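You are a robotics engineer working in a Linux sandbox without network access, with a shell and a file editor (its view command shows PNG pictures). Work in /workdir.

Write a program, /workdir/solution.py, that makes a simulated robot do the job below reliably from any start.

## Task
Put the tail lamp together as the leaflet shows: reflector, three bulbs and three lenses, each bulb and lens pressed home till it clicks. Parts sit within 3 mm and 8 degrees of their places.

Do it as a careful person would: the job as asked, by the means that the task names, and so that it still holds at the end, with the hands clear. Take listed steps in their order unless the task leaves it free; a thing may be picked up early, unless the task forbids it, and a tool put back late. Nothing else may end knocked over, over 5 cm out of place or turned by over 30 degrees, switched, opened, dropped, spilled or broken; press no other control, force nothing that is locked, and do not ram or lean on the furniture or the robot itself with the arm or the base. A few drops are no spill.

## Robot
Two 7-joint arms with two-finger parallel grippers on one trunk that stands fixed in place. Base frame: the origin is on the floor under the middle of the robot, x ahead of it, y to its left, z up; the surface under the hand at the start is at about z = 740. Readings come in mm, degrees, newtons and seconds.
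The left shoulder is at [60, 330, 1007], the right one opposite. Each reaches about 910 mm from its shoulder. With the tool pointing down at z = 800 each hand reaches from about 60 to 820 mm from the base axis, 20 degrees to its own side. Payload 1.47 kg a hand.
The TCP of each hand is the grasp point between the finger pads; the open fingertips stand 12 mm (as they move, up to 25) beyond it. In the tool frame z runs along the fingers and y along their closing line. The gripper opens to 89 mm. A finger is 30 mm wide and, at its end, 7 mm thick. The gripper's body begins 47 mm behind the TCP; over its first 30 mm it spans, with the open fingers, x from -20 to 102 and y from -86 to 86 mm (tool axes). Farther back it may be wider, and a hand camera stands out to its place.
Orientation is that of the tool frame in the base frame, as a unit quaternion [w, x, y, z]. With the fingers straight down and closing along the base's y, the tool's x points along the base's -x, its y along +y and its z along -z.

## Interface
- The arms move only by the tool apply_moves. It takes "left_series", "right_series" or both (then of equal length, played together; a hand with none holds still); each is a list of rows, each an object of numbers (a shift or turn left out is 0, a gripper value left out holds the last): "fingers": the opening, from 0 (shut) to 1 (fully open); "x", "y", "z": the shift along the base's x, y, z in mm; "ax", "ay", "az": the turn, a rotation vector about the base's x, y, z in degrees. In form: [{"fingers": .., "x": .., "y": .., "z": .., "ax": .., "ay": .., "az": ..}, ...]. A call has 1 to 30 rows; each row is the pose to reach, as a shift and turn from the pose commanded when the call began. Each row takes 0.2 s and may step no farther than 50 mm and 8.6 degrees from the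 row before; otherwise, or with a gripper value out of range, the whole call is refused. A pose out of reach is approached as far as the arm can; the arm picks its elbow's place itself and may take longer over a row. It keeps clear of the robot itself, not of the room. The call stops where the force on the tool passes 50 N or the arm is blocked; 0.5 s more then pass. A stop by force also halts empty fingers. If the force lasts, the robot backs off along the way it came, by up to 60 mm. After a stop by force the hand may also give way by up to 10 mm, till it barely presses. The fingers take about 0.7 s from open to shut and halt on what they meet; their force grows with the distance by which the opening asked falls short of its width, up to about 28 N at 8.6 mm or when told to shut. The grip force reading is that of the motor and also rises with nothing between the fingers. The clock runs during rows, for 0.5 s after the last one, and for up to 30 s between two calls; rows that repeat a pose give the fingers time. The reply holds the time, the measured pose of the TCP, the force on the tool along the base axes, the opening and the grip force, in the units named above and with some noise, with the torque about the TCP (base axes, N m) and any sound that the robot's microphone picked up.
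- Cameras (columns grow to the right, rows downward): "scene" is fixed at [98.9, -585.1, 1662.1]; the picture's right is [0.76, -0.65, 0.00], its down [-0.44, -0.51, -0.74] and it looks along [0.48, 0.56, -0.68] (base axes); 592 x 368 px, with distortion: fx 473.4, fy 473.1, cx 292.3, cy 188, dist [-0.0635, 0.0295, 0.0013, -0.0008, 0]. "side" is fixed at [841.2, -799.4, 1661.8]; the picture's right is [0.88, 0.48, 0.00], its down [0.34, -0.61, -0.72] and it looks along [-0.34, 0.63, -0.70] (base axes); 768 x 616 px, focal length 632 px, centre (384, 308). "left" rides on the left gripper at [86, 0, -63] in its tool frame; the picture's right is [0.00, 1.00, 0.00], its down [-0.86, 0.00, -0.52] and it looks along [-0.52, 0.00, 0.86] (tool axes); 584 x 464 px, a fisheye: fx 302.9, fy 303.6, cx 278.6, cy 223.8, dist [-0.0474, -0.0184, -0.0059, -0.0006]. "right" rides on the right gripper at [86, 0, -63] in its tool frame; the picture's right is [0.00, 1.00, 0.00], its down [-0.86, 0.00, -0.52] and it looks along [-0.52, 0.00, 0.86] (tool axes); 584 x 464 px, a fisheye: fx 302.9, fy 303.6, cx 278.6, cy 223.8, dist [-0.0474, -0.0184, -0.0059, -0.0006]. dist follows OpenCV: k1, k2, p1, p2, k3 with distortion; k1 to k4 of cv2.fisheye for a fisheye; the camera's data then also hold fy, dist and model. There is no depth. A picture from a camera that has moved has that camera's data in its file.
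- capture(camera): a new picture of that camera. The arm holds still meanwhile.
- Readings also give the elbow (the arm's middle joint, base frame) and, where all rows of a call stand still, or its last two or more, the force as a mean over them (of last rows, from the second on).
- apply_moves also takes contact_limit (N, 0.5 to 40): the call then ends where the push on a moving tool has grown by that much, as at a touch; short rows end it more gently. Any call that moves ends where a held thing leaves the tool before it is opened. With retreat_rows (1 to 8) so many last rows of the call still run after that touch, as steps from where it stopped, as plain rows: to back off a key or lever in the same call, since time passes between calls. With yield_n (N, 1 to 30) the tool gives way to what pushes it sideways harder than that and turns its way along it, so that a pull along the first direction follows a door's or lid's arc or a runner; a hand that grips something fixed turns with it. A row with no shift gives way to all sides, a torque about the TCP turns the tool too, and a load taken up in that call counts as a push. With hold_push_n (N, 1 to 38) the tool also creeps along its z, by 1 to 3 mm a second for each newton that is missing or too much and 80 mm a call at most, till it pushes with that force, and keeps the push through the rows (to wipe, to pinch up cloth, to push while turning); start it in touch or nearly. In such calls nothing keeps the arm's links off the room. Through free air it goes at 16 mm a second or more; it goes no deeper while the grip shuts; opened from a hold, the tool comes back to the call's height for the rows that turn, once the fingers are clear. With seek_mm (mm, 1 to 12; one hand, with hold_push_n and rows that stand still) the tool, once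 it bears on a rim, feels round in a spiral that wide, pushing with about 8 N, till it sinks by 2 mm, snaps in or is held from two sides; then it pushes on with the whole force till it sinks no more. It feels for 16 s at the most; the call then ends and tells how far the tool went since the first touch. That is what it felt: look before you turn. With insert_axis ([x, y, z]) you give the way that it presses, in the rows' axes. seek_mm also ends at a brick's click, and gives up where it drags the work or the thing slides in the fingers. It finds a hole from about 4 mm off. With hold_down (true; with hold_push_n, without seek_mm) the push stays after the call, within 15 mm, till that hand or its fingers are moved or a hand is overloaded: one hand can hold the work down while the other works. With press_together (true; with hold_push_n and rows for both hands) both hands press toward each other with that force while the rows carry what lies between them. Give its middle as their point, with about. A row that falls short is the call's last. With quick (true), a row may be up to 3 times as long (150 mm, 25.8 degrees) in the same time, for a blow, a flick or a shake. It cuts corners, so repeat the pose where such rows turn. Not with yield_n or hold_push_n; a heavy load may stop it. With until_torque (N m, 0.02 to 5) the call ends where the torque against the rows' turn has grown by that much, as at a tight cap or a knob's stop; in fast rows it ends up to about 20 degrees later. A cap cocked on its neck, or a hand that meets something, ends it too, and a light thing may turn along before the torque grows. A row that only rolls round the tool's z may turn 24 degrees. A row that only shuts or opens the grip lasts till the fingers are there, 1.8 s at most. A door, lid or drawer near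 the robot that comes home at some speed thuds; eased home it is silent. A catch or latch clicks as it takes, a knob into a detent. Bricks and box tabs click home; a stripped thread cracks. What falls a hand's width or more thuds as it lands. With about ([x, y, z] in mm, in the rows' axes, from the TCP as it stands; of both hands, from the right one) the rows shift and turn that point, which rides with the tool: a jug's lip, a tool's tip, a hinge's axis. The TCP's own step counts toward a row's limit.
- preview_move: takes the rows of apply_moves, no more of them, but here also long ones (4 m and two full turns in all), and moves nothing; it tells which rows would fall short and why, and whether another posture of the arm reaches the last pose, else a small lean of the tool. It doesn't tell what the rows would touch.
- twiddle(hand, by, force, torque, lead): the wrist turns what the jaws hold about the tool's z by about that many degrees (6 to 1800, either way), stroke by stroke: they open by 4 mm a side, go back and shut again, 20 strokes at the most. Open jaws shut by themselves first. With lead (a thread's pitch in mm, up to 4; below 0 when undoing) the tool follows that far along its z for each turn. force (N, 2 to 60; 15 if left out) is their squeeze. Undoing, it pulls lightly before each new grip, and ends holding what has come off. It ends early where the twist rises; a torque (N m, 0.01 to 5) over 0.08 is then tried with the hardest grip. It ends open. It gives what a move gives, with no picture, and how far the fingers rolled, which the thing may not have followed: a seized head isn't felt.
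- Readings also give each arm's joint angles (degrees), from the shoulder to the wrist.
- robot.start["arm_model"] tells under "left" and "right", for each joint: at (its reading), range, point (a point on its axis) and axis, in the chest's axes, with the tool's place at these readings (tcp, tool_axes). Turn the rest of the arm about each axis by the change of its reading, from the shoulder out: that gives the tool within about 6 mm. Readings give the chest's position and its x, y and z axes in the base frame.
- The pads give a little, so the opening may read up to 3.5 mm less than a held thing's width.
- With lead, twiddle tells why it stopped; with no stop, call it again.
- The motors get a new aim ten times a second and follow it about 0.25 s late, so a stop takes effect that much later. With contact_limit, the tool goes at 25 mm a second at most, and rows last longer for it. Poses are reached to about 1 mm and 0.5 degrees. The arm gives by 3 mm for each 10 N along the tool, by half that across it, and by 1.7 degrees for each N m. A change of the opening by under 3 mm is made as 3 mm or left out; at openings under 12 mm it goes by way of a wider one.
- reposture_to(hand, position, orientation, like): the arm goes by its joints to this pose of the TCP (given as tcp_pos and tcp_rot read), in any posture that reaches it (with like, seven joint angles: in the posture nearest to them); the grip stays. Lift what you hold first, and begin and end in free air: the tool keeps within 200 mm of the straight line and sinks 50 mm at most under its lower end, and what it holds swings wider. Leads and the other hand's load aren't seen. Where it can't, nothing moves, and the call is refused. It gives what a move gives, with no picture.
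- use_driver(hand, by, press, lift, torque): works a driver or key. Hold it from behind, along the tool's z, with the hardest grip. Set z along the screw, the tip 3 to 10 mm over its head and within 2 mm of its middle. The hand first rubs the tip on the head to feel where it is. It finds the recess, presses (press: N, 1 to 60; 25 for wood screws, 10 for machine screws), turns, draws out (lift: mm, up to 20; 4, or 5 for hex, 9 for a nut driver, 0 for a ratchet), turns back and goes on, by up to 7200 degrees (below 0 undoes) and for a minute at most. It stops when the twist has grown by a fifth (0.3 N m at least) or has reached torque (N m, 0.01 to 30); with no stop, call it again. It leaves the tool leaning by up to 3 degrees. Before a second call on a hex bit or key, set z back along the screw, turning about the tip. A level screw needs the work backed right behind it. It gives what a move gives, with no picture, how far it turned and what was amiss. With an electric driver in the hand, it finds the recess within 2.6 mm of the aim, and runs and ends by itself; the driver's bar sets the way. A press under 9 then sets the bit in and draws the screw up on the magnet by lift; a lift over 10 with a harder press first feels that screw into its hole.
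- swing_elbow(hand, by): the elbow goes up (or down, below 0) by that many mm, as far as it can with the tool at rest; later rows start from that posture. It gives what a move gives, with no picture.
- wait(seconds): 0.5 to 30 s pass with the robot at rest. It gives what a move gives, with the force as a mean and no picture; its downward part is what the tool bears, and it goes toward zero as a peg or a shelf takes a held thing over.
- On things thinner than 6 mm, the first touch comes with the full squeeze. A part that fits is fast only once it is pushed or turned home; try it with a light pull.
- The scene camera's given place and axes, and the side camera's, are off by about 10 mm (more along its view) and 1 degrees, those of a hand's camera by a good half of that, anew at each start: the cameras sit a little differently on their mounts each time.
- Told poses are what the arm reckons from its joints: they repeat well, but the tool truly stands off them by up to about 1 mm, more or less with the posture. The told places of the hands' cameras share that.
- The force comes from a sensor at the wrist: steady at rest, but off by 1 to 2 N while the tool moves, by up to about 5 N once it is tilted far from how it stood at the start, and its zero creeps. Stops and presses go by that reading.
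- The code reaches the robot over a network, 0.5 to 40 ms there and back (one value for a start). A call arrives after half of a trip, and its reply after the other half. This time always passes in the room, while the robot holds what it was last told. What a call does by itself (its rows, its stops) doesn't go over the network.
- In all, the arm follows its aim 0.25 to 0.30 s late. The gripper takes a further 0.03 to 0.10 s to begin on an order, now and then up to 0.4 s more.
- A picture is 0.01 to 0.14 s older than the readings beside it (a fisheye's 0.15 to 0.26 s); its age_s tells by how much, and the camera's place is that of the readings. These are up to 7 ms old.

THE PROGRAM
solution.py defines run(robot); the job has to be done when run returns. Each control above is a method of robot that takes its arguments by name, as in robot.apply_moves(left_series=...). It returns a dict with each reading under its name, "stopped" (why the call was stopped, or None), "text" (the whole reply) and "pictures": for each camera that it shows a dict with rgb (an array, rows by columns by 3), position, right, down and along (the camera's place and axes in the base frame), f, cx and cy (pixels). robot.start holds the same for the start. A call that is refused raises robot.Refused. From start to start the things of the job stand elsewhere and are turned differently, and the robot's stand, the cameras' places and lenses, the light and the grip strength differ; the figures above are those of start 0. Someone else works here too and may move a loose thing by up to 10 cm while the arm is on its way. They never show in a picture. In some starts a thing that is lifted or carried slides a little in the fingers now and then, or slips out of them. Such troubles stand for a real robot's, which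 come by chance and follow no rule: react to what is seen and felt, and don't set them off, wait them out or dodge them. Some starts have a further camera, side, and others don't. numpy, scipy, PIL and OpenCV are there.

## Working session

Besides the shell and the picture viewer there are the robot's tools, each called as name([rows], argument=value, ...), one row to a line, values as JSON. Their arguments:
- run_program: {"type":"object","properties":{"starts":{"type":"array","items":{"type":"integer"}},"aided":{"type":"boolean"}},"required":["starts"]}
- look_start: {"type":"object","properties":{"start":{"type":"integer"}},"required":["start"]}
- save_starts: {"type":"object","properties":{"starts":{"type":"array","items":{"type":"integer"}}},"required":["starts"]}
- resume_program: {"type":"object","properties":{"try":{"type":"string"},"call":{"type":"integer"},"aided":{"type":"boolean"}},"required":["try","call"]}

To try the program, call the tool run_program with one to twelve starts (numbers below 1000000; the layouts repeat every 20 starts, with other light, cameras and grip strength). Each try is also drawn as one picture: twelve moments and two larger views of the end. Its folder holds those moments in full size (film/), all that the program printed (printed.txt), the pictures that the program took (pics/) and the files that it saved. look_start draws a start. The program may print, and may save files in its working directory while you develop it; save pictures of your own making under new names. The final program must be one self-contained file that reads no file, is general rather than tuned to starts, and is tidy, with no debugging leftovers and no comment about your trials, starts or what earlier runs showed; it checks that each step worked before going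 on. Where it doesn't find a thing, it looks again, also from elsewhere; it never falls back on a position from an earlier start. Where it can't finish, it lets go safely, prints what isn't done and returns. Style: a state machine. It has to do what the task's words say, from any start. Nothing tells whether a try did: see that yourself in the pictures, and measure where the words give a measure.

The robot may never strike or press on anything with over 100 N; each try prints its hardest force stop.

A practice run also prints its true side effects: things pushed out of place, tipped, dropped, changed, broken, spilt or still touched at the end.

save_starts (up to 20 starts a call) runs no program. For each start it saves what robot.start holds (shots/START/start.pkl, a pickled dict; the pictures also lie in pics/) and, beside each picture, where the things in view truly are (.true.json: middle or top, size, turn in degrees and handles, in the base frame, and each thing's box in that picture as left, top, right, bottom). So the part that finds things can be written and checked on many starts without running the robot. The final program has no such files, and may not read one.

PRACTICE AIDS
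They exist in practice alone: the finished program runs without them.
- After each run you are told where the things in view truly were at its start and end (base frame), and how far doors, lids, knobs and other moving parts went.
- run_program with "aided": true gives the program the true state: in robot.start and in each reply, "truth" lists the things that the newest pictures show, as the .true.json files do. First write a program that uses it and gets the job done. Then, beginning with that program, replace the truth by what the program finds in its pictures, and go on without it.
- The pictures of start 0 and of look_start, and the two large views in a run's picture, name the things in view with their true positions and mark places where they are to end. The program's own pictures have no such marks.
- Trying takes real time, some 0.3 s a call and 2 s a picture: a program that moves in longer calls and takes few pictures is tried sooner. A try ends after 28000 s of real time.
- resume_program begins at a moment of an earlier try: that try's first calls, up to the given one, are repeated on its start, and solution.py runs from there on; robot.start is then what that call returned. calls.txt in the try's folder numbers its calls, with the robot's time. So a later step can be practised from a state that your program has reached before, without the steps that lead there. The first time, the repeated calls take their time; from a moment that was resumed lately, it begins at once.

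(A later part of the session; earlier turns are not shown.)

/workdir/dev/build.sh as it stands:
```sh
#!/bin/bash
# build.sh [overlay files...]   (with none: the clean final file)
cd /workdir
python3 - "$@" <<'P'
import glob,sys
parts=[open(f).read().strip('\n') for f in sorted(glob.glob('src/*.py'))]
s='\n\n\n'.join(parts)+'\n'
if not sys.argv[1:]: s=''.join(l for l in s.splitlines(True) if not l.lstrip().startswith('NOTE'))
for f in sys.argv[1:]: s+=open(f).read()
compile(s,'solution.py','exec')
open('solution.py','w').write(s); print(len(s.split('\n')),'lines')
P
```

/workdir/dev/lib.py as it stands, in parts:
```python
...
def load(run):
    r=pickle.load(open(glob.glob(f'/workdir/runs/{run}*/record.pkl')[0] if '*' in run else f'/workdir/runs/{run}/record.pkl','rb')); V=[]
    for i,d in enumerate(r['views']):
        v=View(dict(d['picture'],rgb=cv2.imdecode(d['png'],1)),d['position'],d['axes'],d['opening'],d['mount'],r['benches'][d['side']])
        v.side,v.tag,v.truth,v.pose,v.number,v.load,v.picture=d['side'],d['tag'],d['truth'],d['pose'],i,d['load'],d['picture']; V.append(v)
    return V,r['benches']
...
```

run_program(starts=[124,125,126,127,128,129], aided=true)

```text
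start 124: the program ran to its end; ended at 2433 s after 1204 calls; force stops 0; side effects: none; picture: runs/033_start124/film.png
truly, at the start (base frame, mm): reflector bowl middle [734.0, 260.0, 748.0], turned 88.0 degrees; stop lamp bulb middle [611.0, -21.0, 758.0], turned -151.0 degrees; tail lamp lens middle [585.0, 141.0, 765.0], turned -106.0 degrees; indicator bulb middle [541.0, 28.0, 755.0], turned 117.0 degrees; indicator bulb middle [533.0, -100.0, 755.0], turned 177.0 degrees; indicator lens middle [693.0, -208.0, 765.0], turned 126.0 degrees; indicator lens middle [662.0, -312.0, 765.0], turned 144.0 degrees
truly, at the end (base frame, mm): reflector bowl middle [690.0, -1.0, 794.0], turned 100.0 degrees; stop lamp bulb middle [611.0, -21.0, 758.0], turned -151.0 degrees; tail lamp lens middle [690.0, 0.0, 805.0], turned -90.0 degrees; indicator bulb middle [541.0, 28.0, 755.0], turned 117.0 degrees; indicator bulb middle [533.0, -100.0, 755.0], turned 177.0 degrees; indicator lens middle [690.0, -100.0, 805.0], turned 139.0 degrees; indicator lens middle [564.0, -159.0, 781.0], turned -157.0 degrees; bulb holder middle [585.0, -170.0, 748.0], turned -90.0 degrees; bright drive sprocket middle [720.0, -565.0, 757.0], turned -90.0 degrees; sprocket board middle [720.0, -565.0, 747.0], turned -90.0 degrees; door middle [51.0, 522.0, 999.0], turned to 0.0 degrees (shut 0.0, open 100.0)
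truly, parts that move: door turns from 0 (shut) to 100 (open) degrees: 0 at the start, 0 to 0 on the way, 0 at the end
carry: the reflector slipped out of the fingers
The reflector lies on its seat.
carry: the tail lens slipped out of the fingers
The tail lens has clicked home.
reach: the indicator lens is no longer where it was
carry: the indicator lens slipped out of the fingers
The indicator lens has clicked home.
choose: the indicator lens isn't found
choose: the indicator lens isn't found
choose: the indicator lens isn't found
approach: the indicator lens is no longer where it was
choose: the indicator lens isn't found
choose: the indicator lens isn't found
choose: the indicator lens isn't found
choose: the indicator lens isn't found
choose: the indicator lens isn't found
approach: the indicator lens is no longer where it was
approach: the indicator lens is no longer where it was
choose: the indicator lens isn't found
choose: the indicator lens isn't found
choose: the indicator lens isn't found
choose: the indicator lens isn't found
approach: the indicator lens is no longer where it was
choose: the indicator lens isn't found
choose: the indicator lens isn't found
choose: the indicator lens isn't found
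choose: the indicator lens isn't found
choose: the indicator lens isn't found
approach: the indicator lens is no longer where it was
choose: the indicator lens isn't found
choose: the indicator lens isn't found
choose: the indicator lens isn't found
choose: the indicator lens isn't found
choose: the indicator lens isn't found
approach: the indicator lens is no longer where it was
choose: the indicator lens isn't found
choose: the indicator lens isn't found
choose: the indicator lens isn't found
Not done: the indicator lens isn't fitted.
Not done: the stop bulb isn't fitted.
Not done: the indicator bulb isn't fitted.
Not done: the indicator bulb isn't fitted.
calls 1204 views 326 real 2729

start 125: the program crashed; ended at 2696 s after 1501 calls; force stops 0; side effects: tl amber1 is still touched; picture: runs/033_start125/film.png
truly, at the start (base frame, mm): reflector bowl middle [693.0, 270.0, 748.0], turned 151.0 degrees; stop lamp bulb middle [600.0, 8.0, 758.0], turned -51.0 degrees; tail lamp lens middle [606.0, 280.0, 765.0], turned 88.0 degrees; indicator bulb middle [797.0, -89.0, 755.0], turned -155.0 degrees; indicator bulb middle [740.0, -216.0, 755.0], turned 178.0 degrees; indicator lens middle [608.0, 64.0, 765.0], turned -86.0 degrees; indicator lens middle [679.0, -194.0, 765.0], turned -163.0 degrees; bulb holder middle [585.0, -120.0, 748.0], turned -90.0 degrees
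truly, at the end (base frame, mm): reflector bowl middle [689.0, 50.0, 794.0], turned -166.0 degrees; stop lamp bulb middle [600.0, 8.0, 758.0], turned -51.0 degrees; tail lamp lens middle [690.0, 50.0, 805.0], turned 90.0 degrees; indicator bulb middle [797.0, -89.0, 755.0], turned -155.0 degrees; indicator bulb middle [753.0, -170.0, 747.0], turned 148.0 degrees; indicator lens middle [690.0, 150.0, 805.0], turned -86.0 degrees; indicator lens middle [719.0, -215.0, 847.0], turned -22.0 degrees; bulb holder middle [585.0, -120.0, 748.0], turned -90.0 degrees; flange nut middle [865.0, -435.0, 746.0], turned -90.0 degrees; bright drive sprocket middle [720.0, -515.0, 757.0], turned -90.0 degrees; sprocket board middle [720.0, -515.0, 747.0], turned -90.0 degrees; flange nut middle [865.0, -493.0, 746.0], turned -90.0 degrees; lamp leaflet middle [952.0, 50.0, 873.0], turned -98.0 degrees; flange nut middle [865.0, -551.0, 746.0], turned -90.0 degrees; door middle [51.0, 572.0, 999.0], turned to 0.0 degrees (shut 0.0, open 100.0)
truly, parts that move: door turns from 0 (shut) to 100 (open) degrees: 0 at the start, 0 to 0 on the way, 0 at the end
s no longer where it was
choose: the indicator lens isn't found
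choose: the indicator lens isn't found
choose: the indicator lens isn't found
choose: the indicator lens isn't found
choose: the indicator lens isn't found
choose: the indicator lens isn't found
choose: the indicator lens isn't found
choose: the indicator lens isn't found
choose: the indicator lens isn't found
choose: the indicator lens isn't found
choose: the indicator lens isn't found
reach: the indicator lens is no longer where it was
choose: the indicator lens isn't found
choose: the indicator lens isn't found
choose: the indicator lens isn't found
choose: the indicator lens isn't found
choose: the indicator lens isn't found
choose: the indicator lens isn't found
choose: the indicator lens isn't found
choose: the indicator lens isn't found
choose: the indicator lens isn't found
choose: the indicator lens isn't found
choose: the indicator lens isn't found
seat: the indicator lens doesn't go in
seat: the indicator lens doesn't go in
seat: the indicator lens doesn't go in
calls 1501 views 320 real 2906
Traceback (most recent call last):
  File "solution.py", line 1781, in run
    job = Assembly(p); job.run()
                       ~~~~~~~^^
  File "solution.py", line 1228, in run
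    state = self.advance(state)
  File "solution.py", line 1767, in _adv
    return _advance(self, state)
  File "solution.py", line 1234, in advance
    return state()
  File "solution.py", line 1812, in carry
    return _carry(self)
  File "solution.py", line 1565, in carry
    hand.travel(hand.raised(self.transfer.place, lift)[-1], self.obstacles())
    ~~~~~~~~~~~^^^^^^^^^^^^^^^^^^^^^^^^^^^^^^^^^^^^^^^^^^^^^^^^^^^^^^^^^^^^^^
  File "solution.py", line 1031, in travel
    self.follow(down[1:])
    ~~~~~~~~~~~^^^^^^^^^^
  File "solution.py", line 964, in follow
    self.take_in(self.robot.apply_moves(**{self.side + "_series": rows}, **options), piece[-1], bool(options))
                 ~~~~~~~~~~~~~~~~~~~~~~^^^^^^^^^^^^^^^^^^^^^^^^^^^^^^^^^^^^^^^^^^^^
  File "solution.py", line 1730, in call
    if s.n - s.n0 > 1500 or time.time() - s.t0 > 3000: raise SystemError('development cap')
                                                       ^^^^^^^^^^^^^^^^^^^^^^^^^^^^^^^^^^^^
SystemError: development cap

start 126: the program ran to its end; ended at 2273 s after 1173 calls; force stops 0; side effects: none; picture: runs/033_start126/film.png
truly, at the start (base frame, mm): reflector bowl middle [592.0, 116.0, 748.0], turned -53.0 degrees; stop lamp bulb middle [660.0, -197.0, 758.0], turned 62.0 degrees; tail lamp lens middle [707.0, 308.0, 765.0], turned 59.0 degrees; indicator bulb middle [548.0, -16.0, 755.0], turned -109.0 degrees; indicator bulb middle [659.0, -153.0, 755.0], turned 20.0 degrees; indicator lens middle [730.0, -168.0, 765.0], turned 10.0 degrees; indicator lens middle [767.0, -45.0, 765.0], turned -28.0 degrees; distance tube middle [660.0, -855.0, 762.0], turned -90.0 degrees; bright drive sprocket middle [720.0, -515.0, 757.0], turned -90.0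 degrees; sprocket board middle [720.0, -515.0, 747.0], turned -90.0 degrees
truly, at the end (base frame, mm): reflector bowl middle [690.0, 50.0, 794.0], turned -51.0 degrees; stop lamp bulb middle [660.0, -197.0, 758.0], turned 62.0 degrees; tail lamp lens middle [690.0, 50.0, 805.0], turned 90.0 degrees; indicator bulb middle [548.0, -16.0, 755.0], turned -109.0 degrees; indicator bulb middle [659.0, -153.0, 755.0], turned 20.0 degrees; indicator lens middle [690.0, 150.0, 805.0], turned 145.0 degrees; indicator lens middle [690.0, -50.0, 805.0], turned -21.0 degrees; bright drive sprocket middle [720.0, -515.0, 757.0], turned -90.0 degrees; sprocket board middle [720.0, -515.0, 747.0], turned -90.0 degrees; bulb holder middle [585.0, -120.0, 748.0], turned -90.0 degrees; door middle [51.0, 572.0, 999.0], turned to 0.0 degrees (shut 0.0, open 100.0)
truly, parts that move: door turns from 0 (shut) to 100 (open) degrees: 0 at the start, 0 to 0 on the way, 0 at the end
carry: the reflector slipped out of the fingers
The reflector lies on its seat.
carry: the tail lens slipped out of the fingers
The tail lens has clicked home.
carry: the indicator lens slipped out of the fingers
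The indicator lens has clicked home.
choose: the indicator lens isn't found
approach: the indicator lens is no longer where it was
choose: the indicator lens isn't found
choose: the indicator lens isn't found
choose: the indicator lens isn't found
reach: the indicator lens is no longer where it was
approach: the indicator lens is no longer where it was
approach: the indicator lens is no longer where it was
choose: the indicator lens isn't found
choose: the indicator lens isn't found
choose: the indicator lens isn't found
approach: the indicator lens is no longer where it was
reach: the indicator lens is no longer where it was
approach: the indicator lens is no longer where it was
choose: the indicator lens isn't found
choose: the indicator lens isn't found
choose: the indicator lens isn't found
approach: the indicator lens is no longer where it was
choose: the indicator lens isn't found
choose: the indicator lens isn't found
choose: the indicator lens isn't found
choose: the indicator lens isn't found
choose: the indicator lens isn't found
approach: the indicator lens is no longer where it was
choose: the indicator lens isn't found
carry: the indicator lens slipped out of the fingers
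The indicator lens has clicked home.
Not done: the stop bulb isn't fitted.
Not done: the indicator bulb isn't fitted.
Not done: the indicator bulb isn't fitted.
calls 1173 views 310 real 2547

start 127: the program ran to its end; ended at 2252 s after 1099 calls; force stops 0; side effects: none; picture: runs/033_start127/film.png
truly, at the start (base frame, mm): reflector bowl middle [710.0, 292.0, 748.0], turned 18.0 degrees; stop lamp bulb middle [600.0, -285.0, 758.0], turned 5.0 degrees; tail lamp lens middle [607.0, 276.0, 765.0], turned -134.0 degrees; indicator bulb middle [586.0, -54.0, 755.0], turned -150.0 degrees; indicator bulb middle [633.0, -70.0, 755.0], turned -138.0 degrees; indicator lens middle [841.0, -273.0, 765.0], turned 44.0 degrees; indicator lens middle [607.0, 13.0, 765.0], turned 61.0 degrees; bulb holder middle [585.0, -170.0, 748.0], turned -90.0 degrees
truly, at the end (base frame, mm): reflector bowl middle [691.0, 0.0, 794.0], turned -101.0 degrees; stop lamp bulb middle [600.0, -285.0, 758.0], turned 5.0 degrees; tail lamp lens middle [690.0, 0.0, 805.0], turned -90.0 degrees; indicator bulb middle [586.0, -54.0, 755.0], turned -150.0 degrees; indicator bulb middle [633.0, -70.0, 755.0], turned -138.0 degrees; indicator lens middle [690.0, 100.0, 805.0], turned 104.0 degrees; indicator lens middle [209.0, -31.0, 71.0], turned 131.0 degrees; bulb holder middle [585.0, -170.0, 748.0], turned -90.0 degrees; bright drive sprocket middle [720.0, -565.0, 757.0], turned -90.0 degrees; sprocket board middle [720.0, -565.0, 747.0], turned -90.0 degrees; door middle [51.0, 522.0, 999.0], turned to 0.0 degrees (shut 0.0, open 100.0)
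truly, parts that move: door turns from 0 (shut) to 100 (open) degrees: 0 at the start, 0 to 0 on the way, 0 at the end
carry: the reflector slipped out of the fingers
The reflector lies on its seat.
carry: the tail lens slipped out of the fingers
The tail lens has clicked home.
carry: the indicator lens slipped out of the fingers
The indicator lens has clicked home.
choose: the indicator lens isn't found
choose: the indicator lens isn't found
choose: the indicator lens isn't found
choose: the indicator lens isn't found
choose: the indicator lens isn't found
choose: the indicator lens isn't found
choose: the indicator lens isn't found
choose: the indicator lens isn't found
choose: the indicator lens isn't found
choose: the indicator lens isn't found
choose: the indicator lens isn't found
choose: the indicator lens isn't found
choose: the indicator lens isn't found
choose: the indicator lens isn't found
choose: the indicator lens isn't found
choose: the indicator lens isn't found
choose: the indicator lens isn't found
choose: the indicator lens isn't found
choose: the indicator lens isn't found
choose: the indicator lens isn't found
choose: the indicator lens isn't found
choose: the indicator lens isn't found
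choose: the indicator lens isn't found
choose: the indicator lens isn't found
choose: the indicator lens isn't found
choose: the indicator lens isn't found
choose: the indicator lens isn't found
choose: the indicator lens isn't found
choose: the indicator lens isn't found
choose: the indicator lens isn't found
choose: the indicator lens isn't found
Not done: the indicator lens isn't fitted.
Not done: the stop bulb isn't fitted.
Not done: the indicator bulb isn't fitted.
Not done: the indicator bulb isn't fitted.
calls 1099 views 294 real 2694

start 128: the program ran to its end; ended at 2513 s after 1274 calls; force stops 0; side effects: none; picture: runs/033_start128/film.png
truly, at the start (base frame, mm): reflector bowl middle [771.0, 274.0, 748.0], turned 161.0 degrees; stop lamp bulb middle [594.0, 65.0, 758.0], turned 132.0 degrees; tail lamp lens middle [664.0, 276.0, 765.0], turned 135.0 degrees; indicator bulb middle [764.0, -91.0, 755.0], turned -124.0 degrees; indicator bulb middle [750.0, -239.0, 755.0], turned 3.0 degrees; indicator lens middle [602.0, -263.0, 765.0], turned -15.0 degrees; indicator lens middle [721.0, -176.0, 765.0], turned 8.0 degrees; bulb holder middle [585.0, -120.0, 748.0], turned -90.0 degrees
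truly, at the end (base frame, mm): reflector bowl middle [690.0, 50.0, 794.0], turned -171.0 degrees; stop lamp bulb middle [594.0, 65.0, 758.0], turned 132.0 degrees; tail lamp lens middle [690.0, 50.0, 805.0], turned 90.0 degrees; indicator bulb middle [764.0, -91.0, 755.0], turned -124.0 degrees; indicator bulb middle [750.0, -239.0, 755.0], turned 3.0 degrees; indicator lens middle [690.0, -50.0, 805.0], turned -15.0 degrees; indicator lens middle [667.0, -112.0, 765.0], turned -99.0 degrees; bright drive sprocket middle [720.0, -515.0, 757.0], turned -90.0 degrees; sprocket board middle [720.0, -515.0, 747.0], turned -90.0 degrees; bulb holder middle [584.0, -120.0, 748.0], turned -91.0 degrees; door middle [51.0, 572.0, 999.0], turned to 0.0 degrees (shut 0.0, open 100.0)
truly, parts that move: door turns from 0 (shut) to 100 (open) degrees: 0 at the start, 0 to 0 on the way, 0 at the end
carry: the reflector slipped out of the fingers
The reflector lies on its seat.
reach: the tail lens is no longer where it was
carry: the tail lens slipped out of the fingers
The tail lens has clicked home.
carry: the indicator lens slipped out of the fingers
The indicator lens has clicked home.
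choose: the indicator lens isn't found
choose: the indicator lens isn't found
choose: the indicator lens isn't found
reach: the indicator lens is no longer where it was
choose: the indicator lens isn't found
choose: the indicator lens isn't found
choose: the indicator lens isn't found
choose: the indicator lens isn't found
choose: the indicator lens isn't found
approach: the indicator lens is no longer where it was
choose: the indicator lens isn't found
choose: the indicator lens isn't found
choose: the indicator lens isn't found
choose: the indicator lens isn't found
grip: the fingers didn't close on the indicator lens
approach: the indicator lens is no longer where it was
choose: the indicator lens isn't found
choose: the indicator lens isn't found
choose: the indicator lens isn't found
choose: the indicator lens isn't found
choose: the indicator lens isn't found
approach: the indicator lens is no longer where it was
choose: the indicator lens isn't found
choose: the indicator lens isn't found
choose: the indicator lens isn't found
choose: the indicator lens isn't found
choose: the indicator lens isn't found
approach: the indicator lens is no longer where it was
choose: the indicator lens isn't found
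choose: the indicator lens isn't found
choose: the indicator lens isn't found
Not done: the indicator lens isn't fitted.
Not done: the stop bulb isn't fitted.
Not done: the indicator bulb isn't fitted.
Not done: the indicator bulb isn't fitted.
calls 1274 views 344 real 2790

start 129: the program crashed; ended at 2616 s after 1502 calls; force stops 0; side effects: none; picture: runs/033_start129/film.png
truly, at the start (base frame, mm): reflector bowl middle [752.0, 344.0, 748.0], turned 158.0 degrees; stop lamp bulb middle [581.0, 325.0, 758.0], turned 171.0 degrees; tail lamp lens middle [609.0, 423.0, 765.0], turned 31.0 degrees; indicator bulb middle [567.0, 91.0, 755.0], turned 33.0 degrees; indicator bulb middle [653.0, -117.0, 755.0], turned -144.0 degrees; indicator lens middle [774.0, 226.0, 765.0], turned 149.0 degrees; indicator lens middle [584.0, 195.0, 765.0], turned -84.0 degrees; bulb holder middle [585.0, -70.0, 748.0], turned -90.0 degrees
truly, at the end (base frame, mm): reflector bowl middle [691.0, 100.0, 794.0], turned 157.0 degrees; stop lamp bulb middle [581.0, 325.0, 758.0], turned 171.0 degrees; tail lamp lens middle [690.0, 100.0, 805.0], turned -90.0 degrees; indicator bulb middle [567.0, 91.0, 755.0], turned 33.0 degrees; indicator bulb middle [653.0, -117.0, 755.0], turned -144.0 degrees; indicator lens middle [690.0, 0.0, 805.0], turned 153.0 degrees; indicator lens middle [693.0, 330.0, 765.0], turned 36.0 degrees; lamp leaflet middle [962.0, 177.0, 873.0], turned -101.0 degrees; bright drive sprocket middle [720.0, -465.0, 757.0], turned -90.0 degrees; sprocket board middle [720.0, -465.0, 747.0], turned -90.0 degrees; bulb holder middle [585.0, -70.0, 748.0], turned -90.0 degrees
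truly, parts that move: door turns from 0 (shut) to 100 (open) degrees: 0 at the start, 0 to 0 on the way, 0 at the end
s put
choose: the indicator lens isn't found
choose: the indicator lens isn't found
seat: the indicator lens doesn't go in
check: the indicator lens hasn't stayed where it was put
choose: the indicator lens isn't found
choose: the indicator lens isn't found
choose: the indicator lens isn't found
approach: the indicator lens is no longer where it was
approach: the indicator lens is no longer where it was
approach: the indicator lens is no longer where it was
choose: the indicator lens isn't found
calls 1501 views 287 real 2697
Traceback (most recent call last):
  File "solution.py", line 1781, in run
    job = Assembly(p); job.run()
                       ~~~~~~~^^
  File "solution.py", line 1228, in run
    state = self.advance(state)
  File "solution.py", line 1767, in _adv
    return _advance(self, state)
  File "solution.py", line 1234, in advance
    return state()
  File "solution.py", line 1458, in survey
    views += self.look_round(target, target + grid([-70, 70], [-70, 70], [SOCKET_TOP + 40 * (y == 0)]), wishes)
             ~~~~~~~~~~~~~~~^^^^^^^^^^^^^^^^^^^^^^^^^^^^^^^^^^^^^^^^^^^^^^^^^^^^^^^^^^^^^^^^^^^^^^^^^^^^^^^^^^^
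  File "solution.py", line 1355, in look_round
    hand.travel(poses[np.argmin(off ** 2 @ [0.3, 1, 0.2, 0.3, 1] + 100 * hand.dislike(poses))], obstacles)
    ~~~~~~~~~~~^^^^^^^^^^^^^^^^^^^^^^^^^^^^^^^^^^^^^^^^^^^^^^^^^^^^^^^^^^^^^^^^^^^^^^^^^^^^^^^^^^^^^^^^^^^
  File "solution.py", line 1029, in travel
    self.swing_to(down[0])
    ~~~~~~~~~~~~~^^^^^^^^^
  File "solution.py", line 1007, in swing_to
    go_to(3)
    ~~~~~^^^
  File "solution.py", line 1003, in go_to
    self.take_in(self.robot.reposture_to(hand=self.side, position=poses[stage, :3].tolist(),
                 ~~~~~~~~~~~~~~~~~~~~~~~^^^^^^^^^^^^^^^^^^^^^^^^^^^^^^^^^^^^^^^^^^^^^^^^^^^^
  File "solution.py", line 1730, in call
    if s.n - s.n0 > 1500 or time.time() - s.t0 > 3000: raise SystemError('development cap')
                                                       ^^^^^^^^^^^^^^^^^^^^^^^^^^^^^^^^^^^^
SystemError: development cap
```

```bash
cd /workdir; cat > /tmp/t.py <<'P'
import sys; sys.path.insert(0,'/workdir/dev')
from lib import *
ims=[];names=[]
for s in range(124,130):
    r=pickle.load(open(f'/workdir/runs/033_start{s}/record.pkl','rb')); V=r['views']; last=None; print(s,[l.strip() for l in open(f'/workdir/runs/033_start{s}/log.txt') if 'DROPPED ind' in l])
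    seen=set()
    for i,v in enumerate(V):
        for t in v['truth']:
            if 'indicator lens' in t['name']:
                k=(tuple(np.round(np.array(t['centre'])/6)),round(t['tilt']/10))
                if k not in seen and len(seen)<9:
                    seen.add(k); print('   ',i,t['centre'],t['yaw'],t['tilt'],t['size'],[x for x in t if x not in('name','centre','yaw','tilt','size')] if i==0 else '')
P
python3 /tmp/t.py
```

```text
124 ['# DROPPED indicator lens [ 628.59 -303.31  739.32]']
    0 [693.0, -208.0, 765.0] 126.0 0 [50.0, 50.0, 50.0] ['foot_top_z']
    0 [662.0, -312.0, 765.0] 144.0 0 [50.0, 50.0, 50.0] ['foot_top_z']
    53 [736.0, -279.0, 765.0] 124.0 0 [50.0, 50.0, 50.0] 
    66 [564.0, -159.0, 781.0] -157.0 89 [50.0, 50.0, 50.0] 
    78 [690.0, -100.0, 834.0] 139.0 0 [50.0, 50.0, 50.0] 
    79 [690.0, -100.0, 805.0] 139.0 0 [50.0, 50.0, 50.0] 
125 ['# DROPPED indicator lens [ 610.93 -259.44  740.35]', '# DROPPED indicator lens [ 689.77 -248.33  740.35]']
    0 [608.0, 64.0, 765.0] -86.0 0 [50.0, 50.0, 50.0] ['foot_top_z']
    0 [679.0, -194.0, 765.0] -163.0 0 [50.0, 50.0, 50.0] ['foot_top_z']
    55 [683.0, -339.0, 765.0] -83.0 180 [50.0, 50.0, 50.0] 
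    67 [686.0, -46.0, 835.0] -37.0 180 [50.0, 50.0, 50.0] 
    72 [692.0, 150.0, 835.0] -86.0 0 [50.0, 50.0, 50.0] 
    73 [690.0, 150.0, 805.0] -86.0 0 [50.0, 50.0, 50.0] 
    77 [712.0, -220.0, 765.0] -38.0 90 [50.0, 50.0, 50.0] 
    309 [696.0, -48.0, 834.0] -67.0 90 [50.0, 50.0, 50.0] 
    310 [716.0, -215.0, 765.0] -22.0 90 [50.0, 50.0, 50.0] 
126 ['# DROPPED indicator lens [ 706.69 -131.19  739.4 ]', '# DROPPED indicator lens [789.21 -30.68 739.4 ]']
    0 [730.0, -168.0, 765.0] 10.0 0 [50.0, 50.0, 50.0] ['foot_top_z']
    0 [767.0, -45.0, 765.0] -28.0 0 [50.0, 50.0, 50.0] ['foot_top_z']
    55 [825.0, -22.0, 765.0] 98.0 90 [50.0, 50.0, 50.0] 
    55 [770.0, -40.0, 765.0] -21.0 0 [50.0, 50.0, 50.0] 
    67 [689.0, -50.0, 835.0] -21.0 0 [50.0, 50.0, 50.0] 
    68 [690.0, -50.0, 805.0] -21.0 0 [50.0, 50.0, 50.0] 
    296 [829.0, -18.0, 765.0] 144.0 0 [50.0, 50.0, 50.0] 
    308 [690.0, 149.0, 835.0] 145.0 0 [50.0, 50.0, 50.0] 
    309 [690.0, 150.0, 805.0] 145.0 0 [50.0, 50.0, 50.0] 
127 ['# DROPPED indicator lens [580.98   5.67 740.36]']
    0 [841.0, -273.0, 765.0] 44.0 0 [50.0, 50.0, 50.0] ['foot_top_z']
    0 [607.0, 13.0, 765.0] 61.0 0 [50.0, 50.0, 50.0] ['foot_top_z']
    55 [209.0, -31.0, 71.0] 131.0 180 [50.0, 50.0, 50.0] 
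    67 [690.0, 99.0, 835.0] 103.0 0 [50.0, 50.0, 50.0] 
    68 [690.0, 100.0, 805.0] 104.0 0 [50.0, 50.0, 50.0] 
128 ['# DROPPED indicator lens [ 677.32 -205.33  740.33]']
    0 [602.0, -263.0, 765.0] -15.0 0 [50.0, 50.0, 50.0] ['foot_top_z']
    0 [721.0, -176.0, 765.0] 8.0 0 [50.0, 50.0, 50.0] ['foot_top_z']
    66 [668.0, -113.0, 765.0] -100.0 90 [50.0, 50.0, 50.0] 
    78 [690.0, -50.0, 835.0] -15.0 0 [50.0, 50.0, 50.0] 
    79 [690.0, -50.0, 805.0] -15.0 0 [50.0, 50.0, 50.0] 
129 ['# DROPPED indicator lens [593.33 249.58 740.06]', '# DROPPED indicator lens [671.96 404.57 740.06]']
    0 [774.0, 226.0, 765.0] 149.0 0 [50.0, 50.0, 50.0] ['foot_top_z']
    0 [584.0, 195.0, 765.0] -84.0 0 [50.0, 50.0, 50.0] ['foot_top_z']
    65 [696.0, 318.0, 765.0] 73.0 180 [50.0, 50.0, 50.0] 
    77 [684.0, 197.0, 835.0] 73.0 179 [50.0, 50.0, 50.0] 
    82 [685.0, 204.0, 835.0] 58.0 179 [50.0, 50.0, 50.0] 
    83 [652.0, 384.0, 765.0] 71.0 180 [50.0, 50.0, 50.0] 
    97 [692.0, -2.0, 835.0] 149.0 0 [50.0, 50.0, 50.0] 
    98 [690.0, 0.0, 805.0] 153.0 0 [50.0, 50.0, 50.0] 
    111 [617.0, 405.0, 765.0] 91.0 90 [50.0, 50.0, 50.0] 
```

```bash
cd /workdir; cp -r src backup/src_034; dev/build.sh; cp solution.py backup/clean_034.py; grep -n "NOTE\|TRUE_\|truth\|open(" solution.py; sed -n '/^STEPS/,/^MOST_SET/p;/def seat/,/def press/p' solution.py
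```

```text
1693 lines
STEPS = ((REFLECTOR, 0), (STOP_BULB, 0), (INDICATOR_BULB, 100), (INDICATOR_BULB, -100),
         (TAIL_LENS, 0), (INDICATOR_LENS, 100), (INDICATOR_LENS, -100))
# Where a part is tried, across and along the lamp from its place, and how far a bulb is turned either way there.
SEARCH = ((-0.3, 0, 8), (-1.5, 0, 0), (1, 0, 0), (-0.3, 0, 20), (-0.3, 1.5, 0), (-0.3, -1.5, 0),
          (-1.5, 0, 20), (1, 0, 20), (-2.8, 0, 0), (2.3, 0, 0))
SURVEY_SHIFTS = ((0, 0, 0), (0, 0, 0), (70, -90, 50), (-80, 90, -50), (80, 70, -25), (-70, -70, 25))
MOST_SETBACKS = 30
    def seat(self):
        """See whether the part has slid, and lower it into its guide; where it catches, feel round for the way in.

        A bulb that touches early hangs lower than was thought, and is looked at again.
        """
        hand, kind = self.hand, self.transfer.part.kind
        if kind.push:
            hand.hold(fit_slide(hand.view(), hand.held()))
        depth = rim = kind.entry - kind.home
        inside = lambda: hand.clicks or self.gap() < rim - min(0.5 * depth, 3.3)
        for *offset, sweep in SEARCH:
            self.touch_down(offset, rim)
            if kind.blade and self.gap() > depth + 2:
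                hand.hold(hand.held().shifted(np.r_[(depth - self.gap()) * UP, 0, 0, 0]))
                hand.rise(10)
                return self.seat
            if not inside():
                self.lean(5)
            rim = max(rim, self.gap())
            sweep = max(sweep, 8 * (self.gap() < rim - 0.6)) if kind.blade else 0
            for twist in [2] * (sweep // 2) + [-2] * sweep:
                if not inside():
                    hand.nudge(np.zeros(3), twist)
            if inside():
                return self.press
            hand.relax()
            hand.rise(rim + 2.5 - self.gap())
        raise Trouble(f"the {kind.name} doesn't go in")

    def press(self):
```

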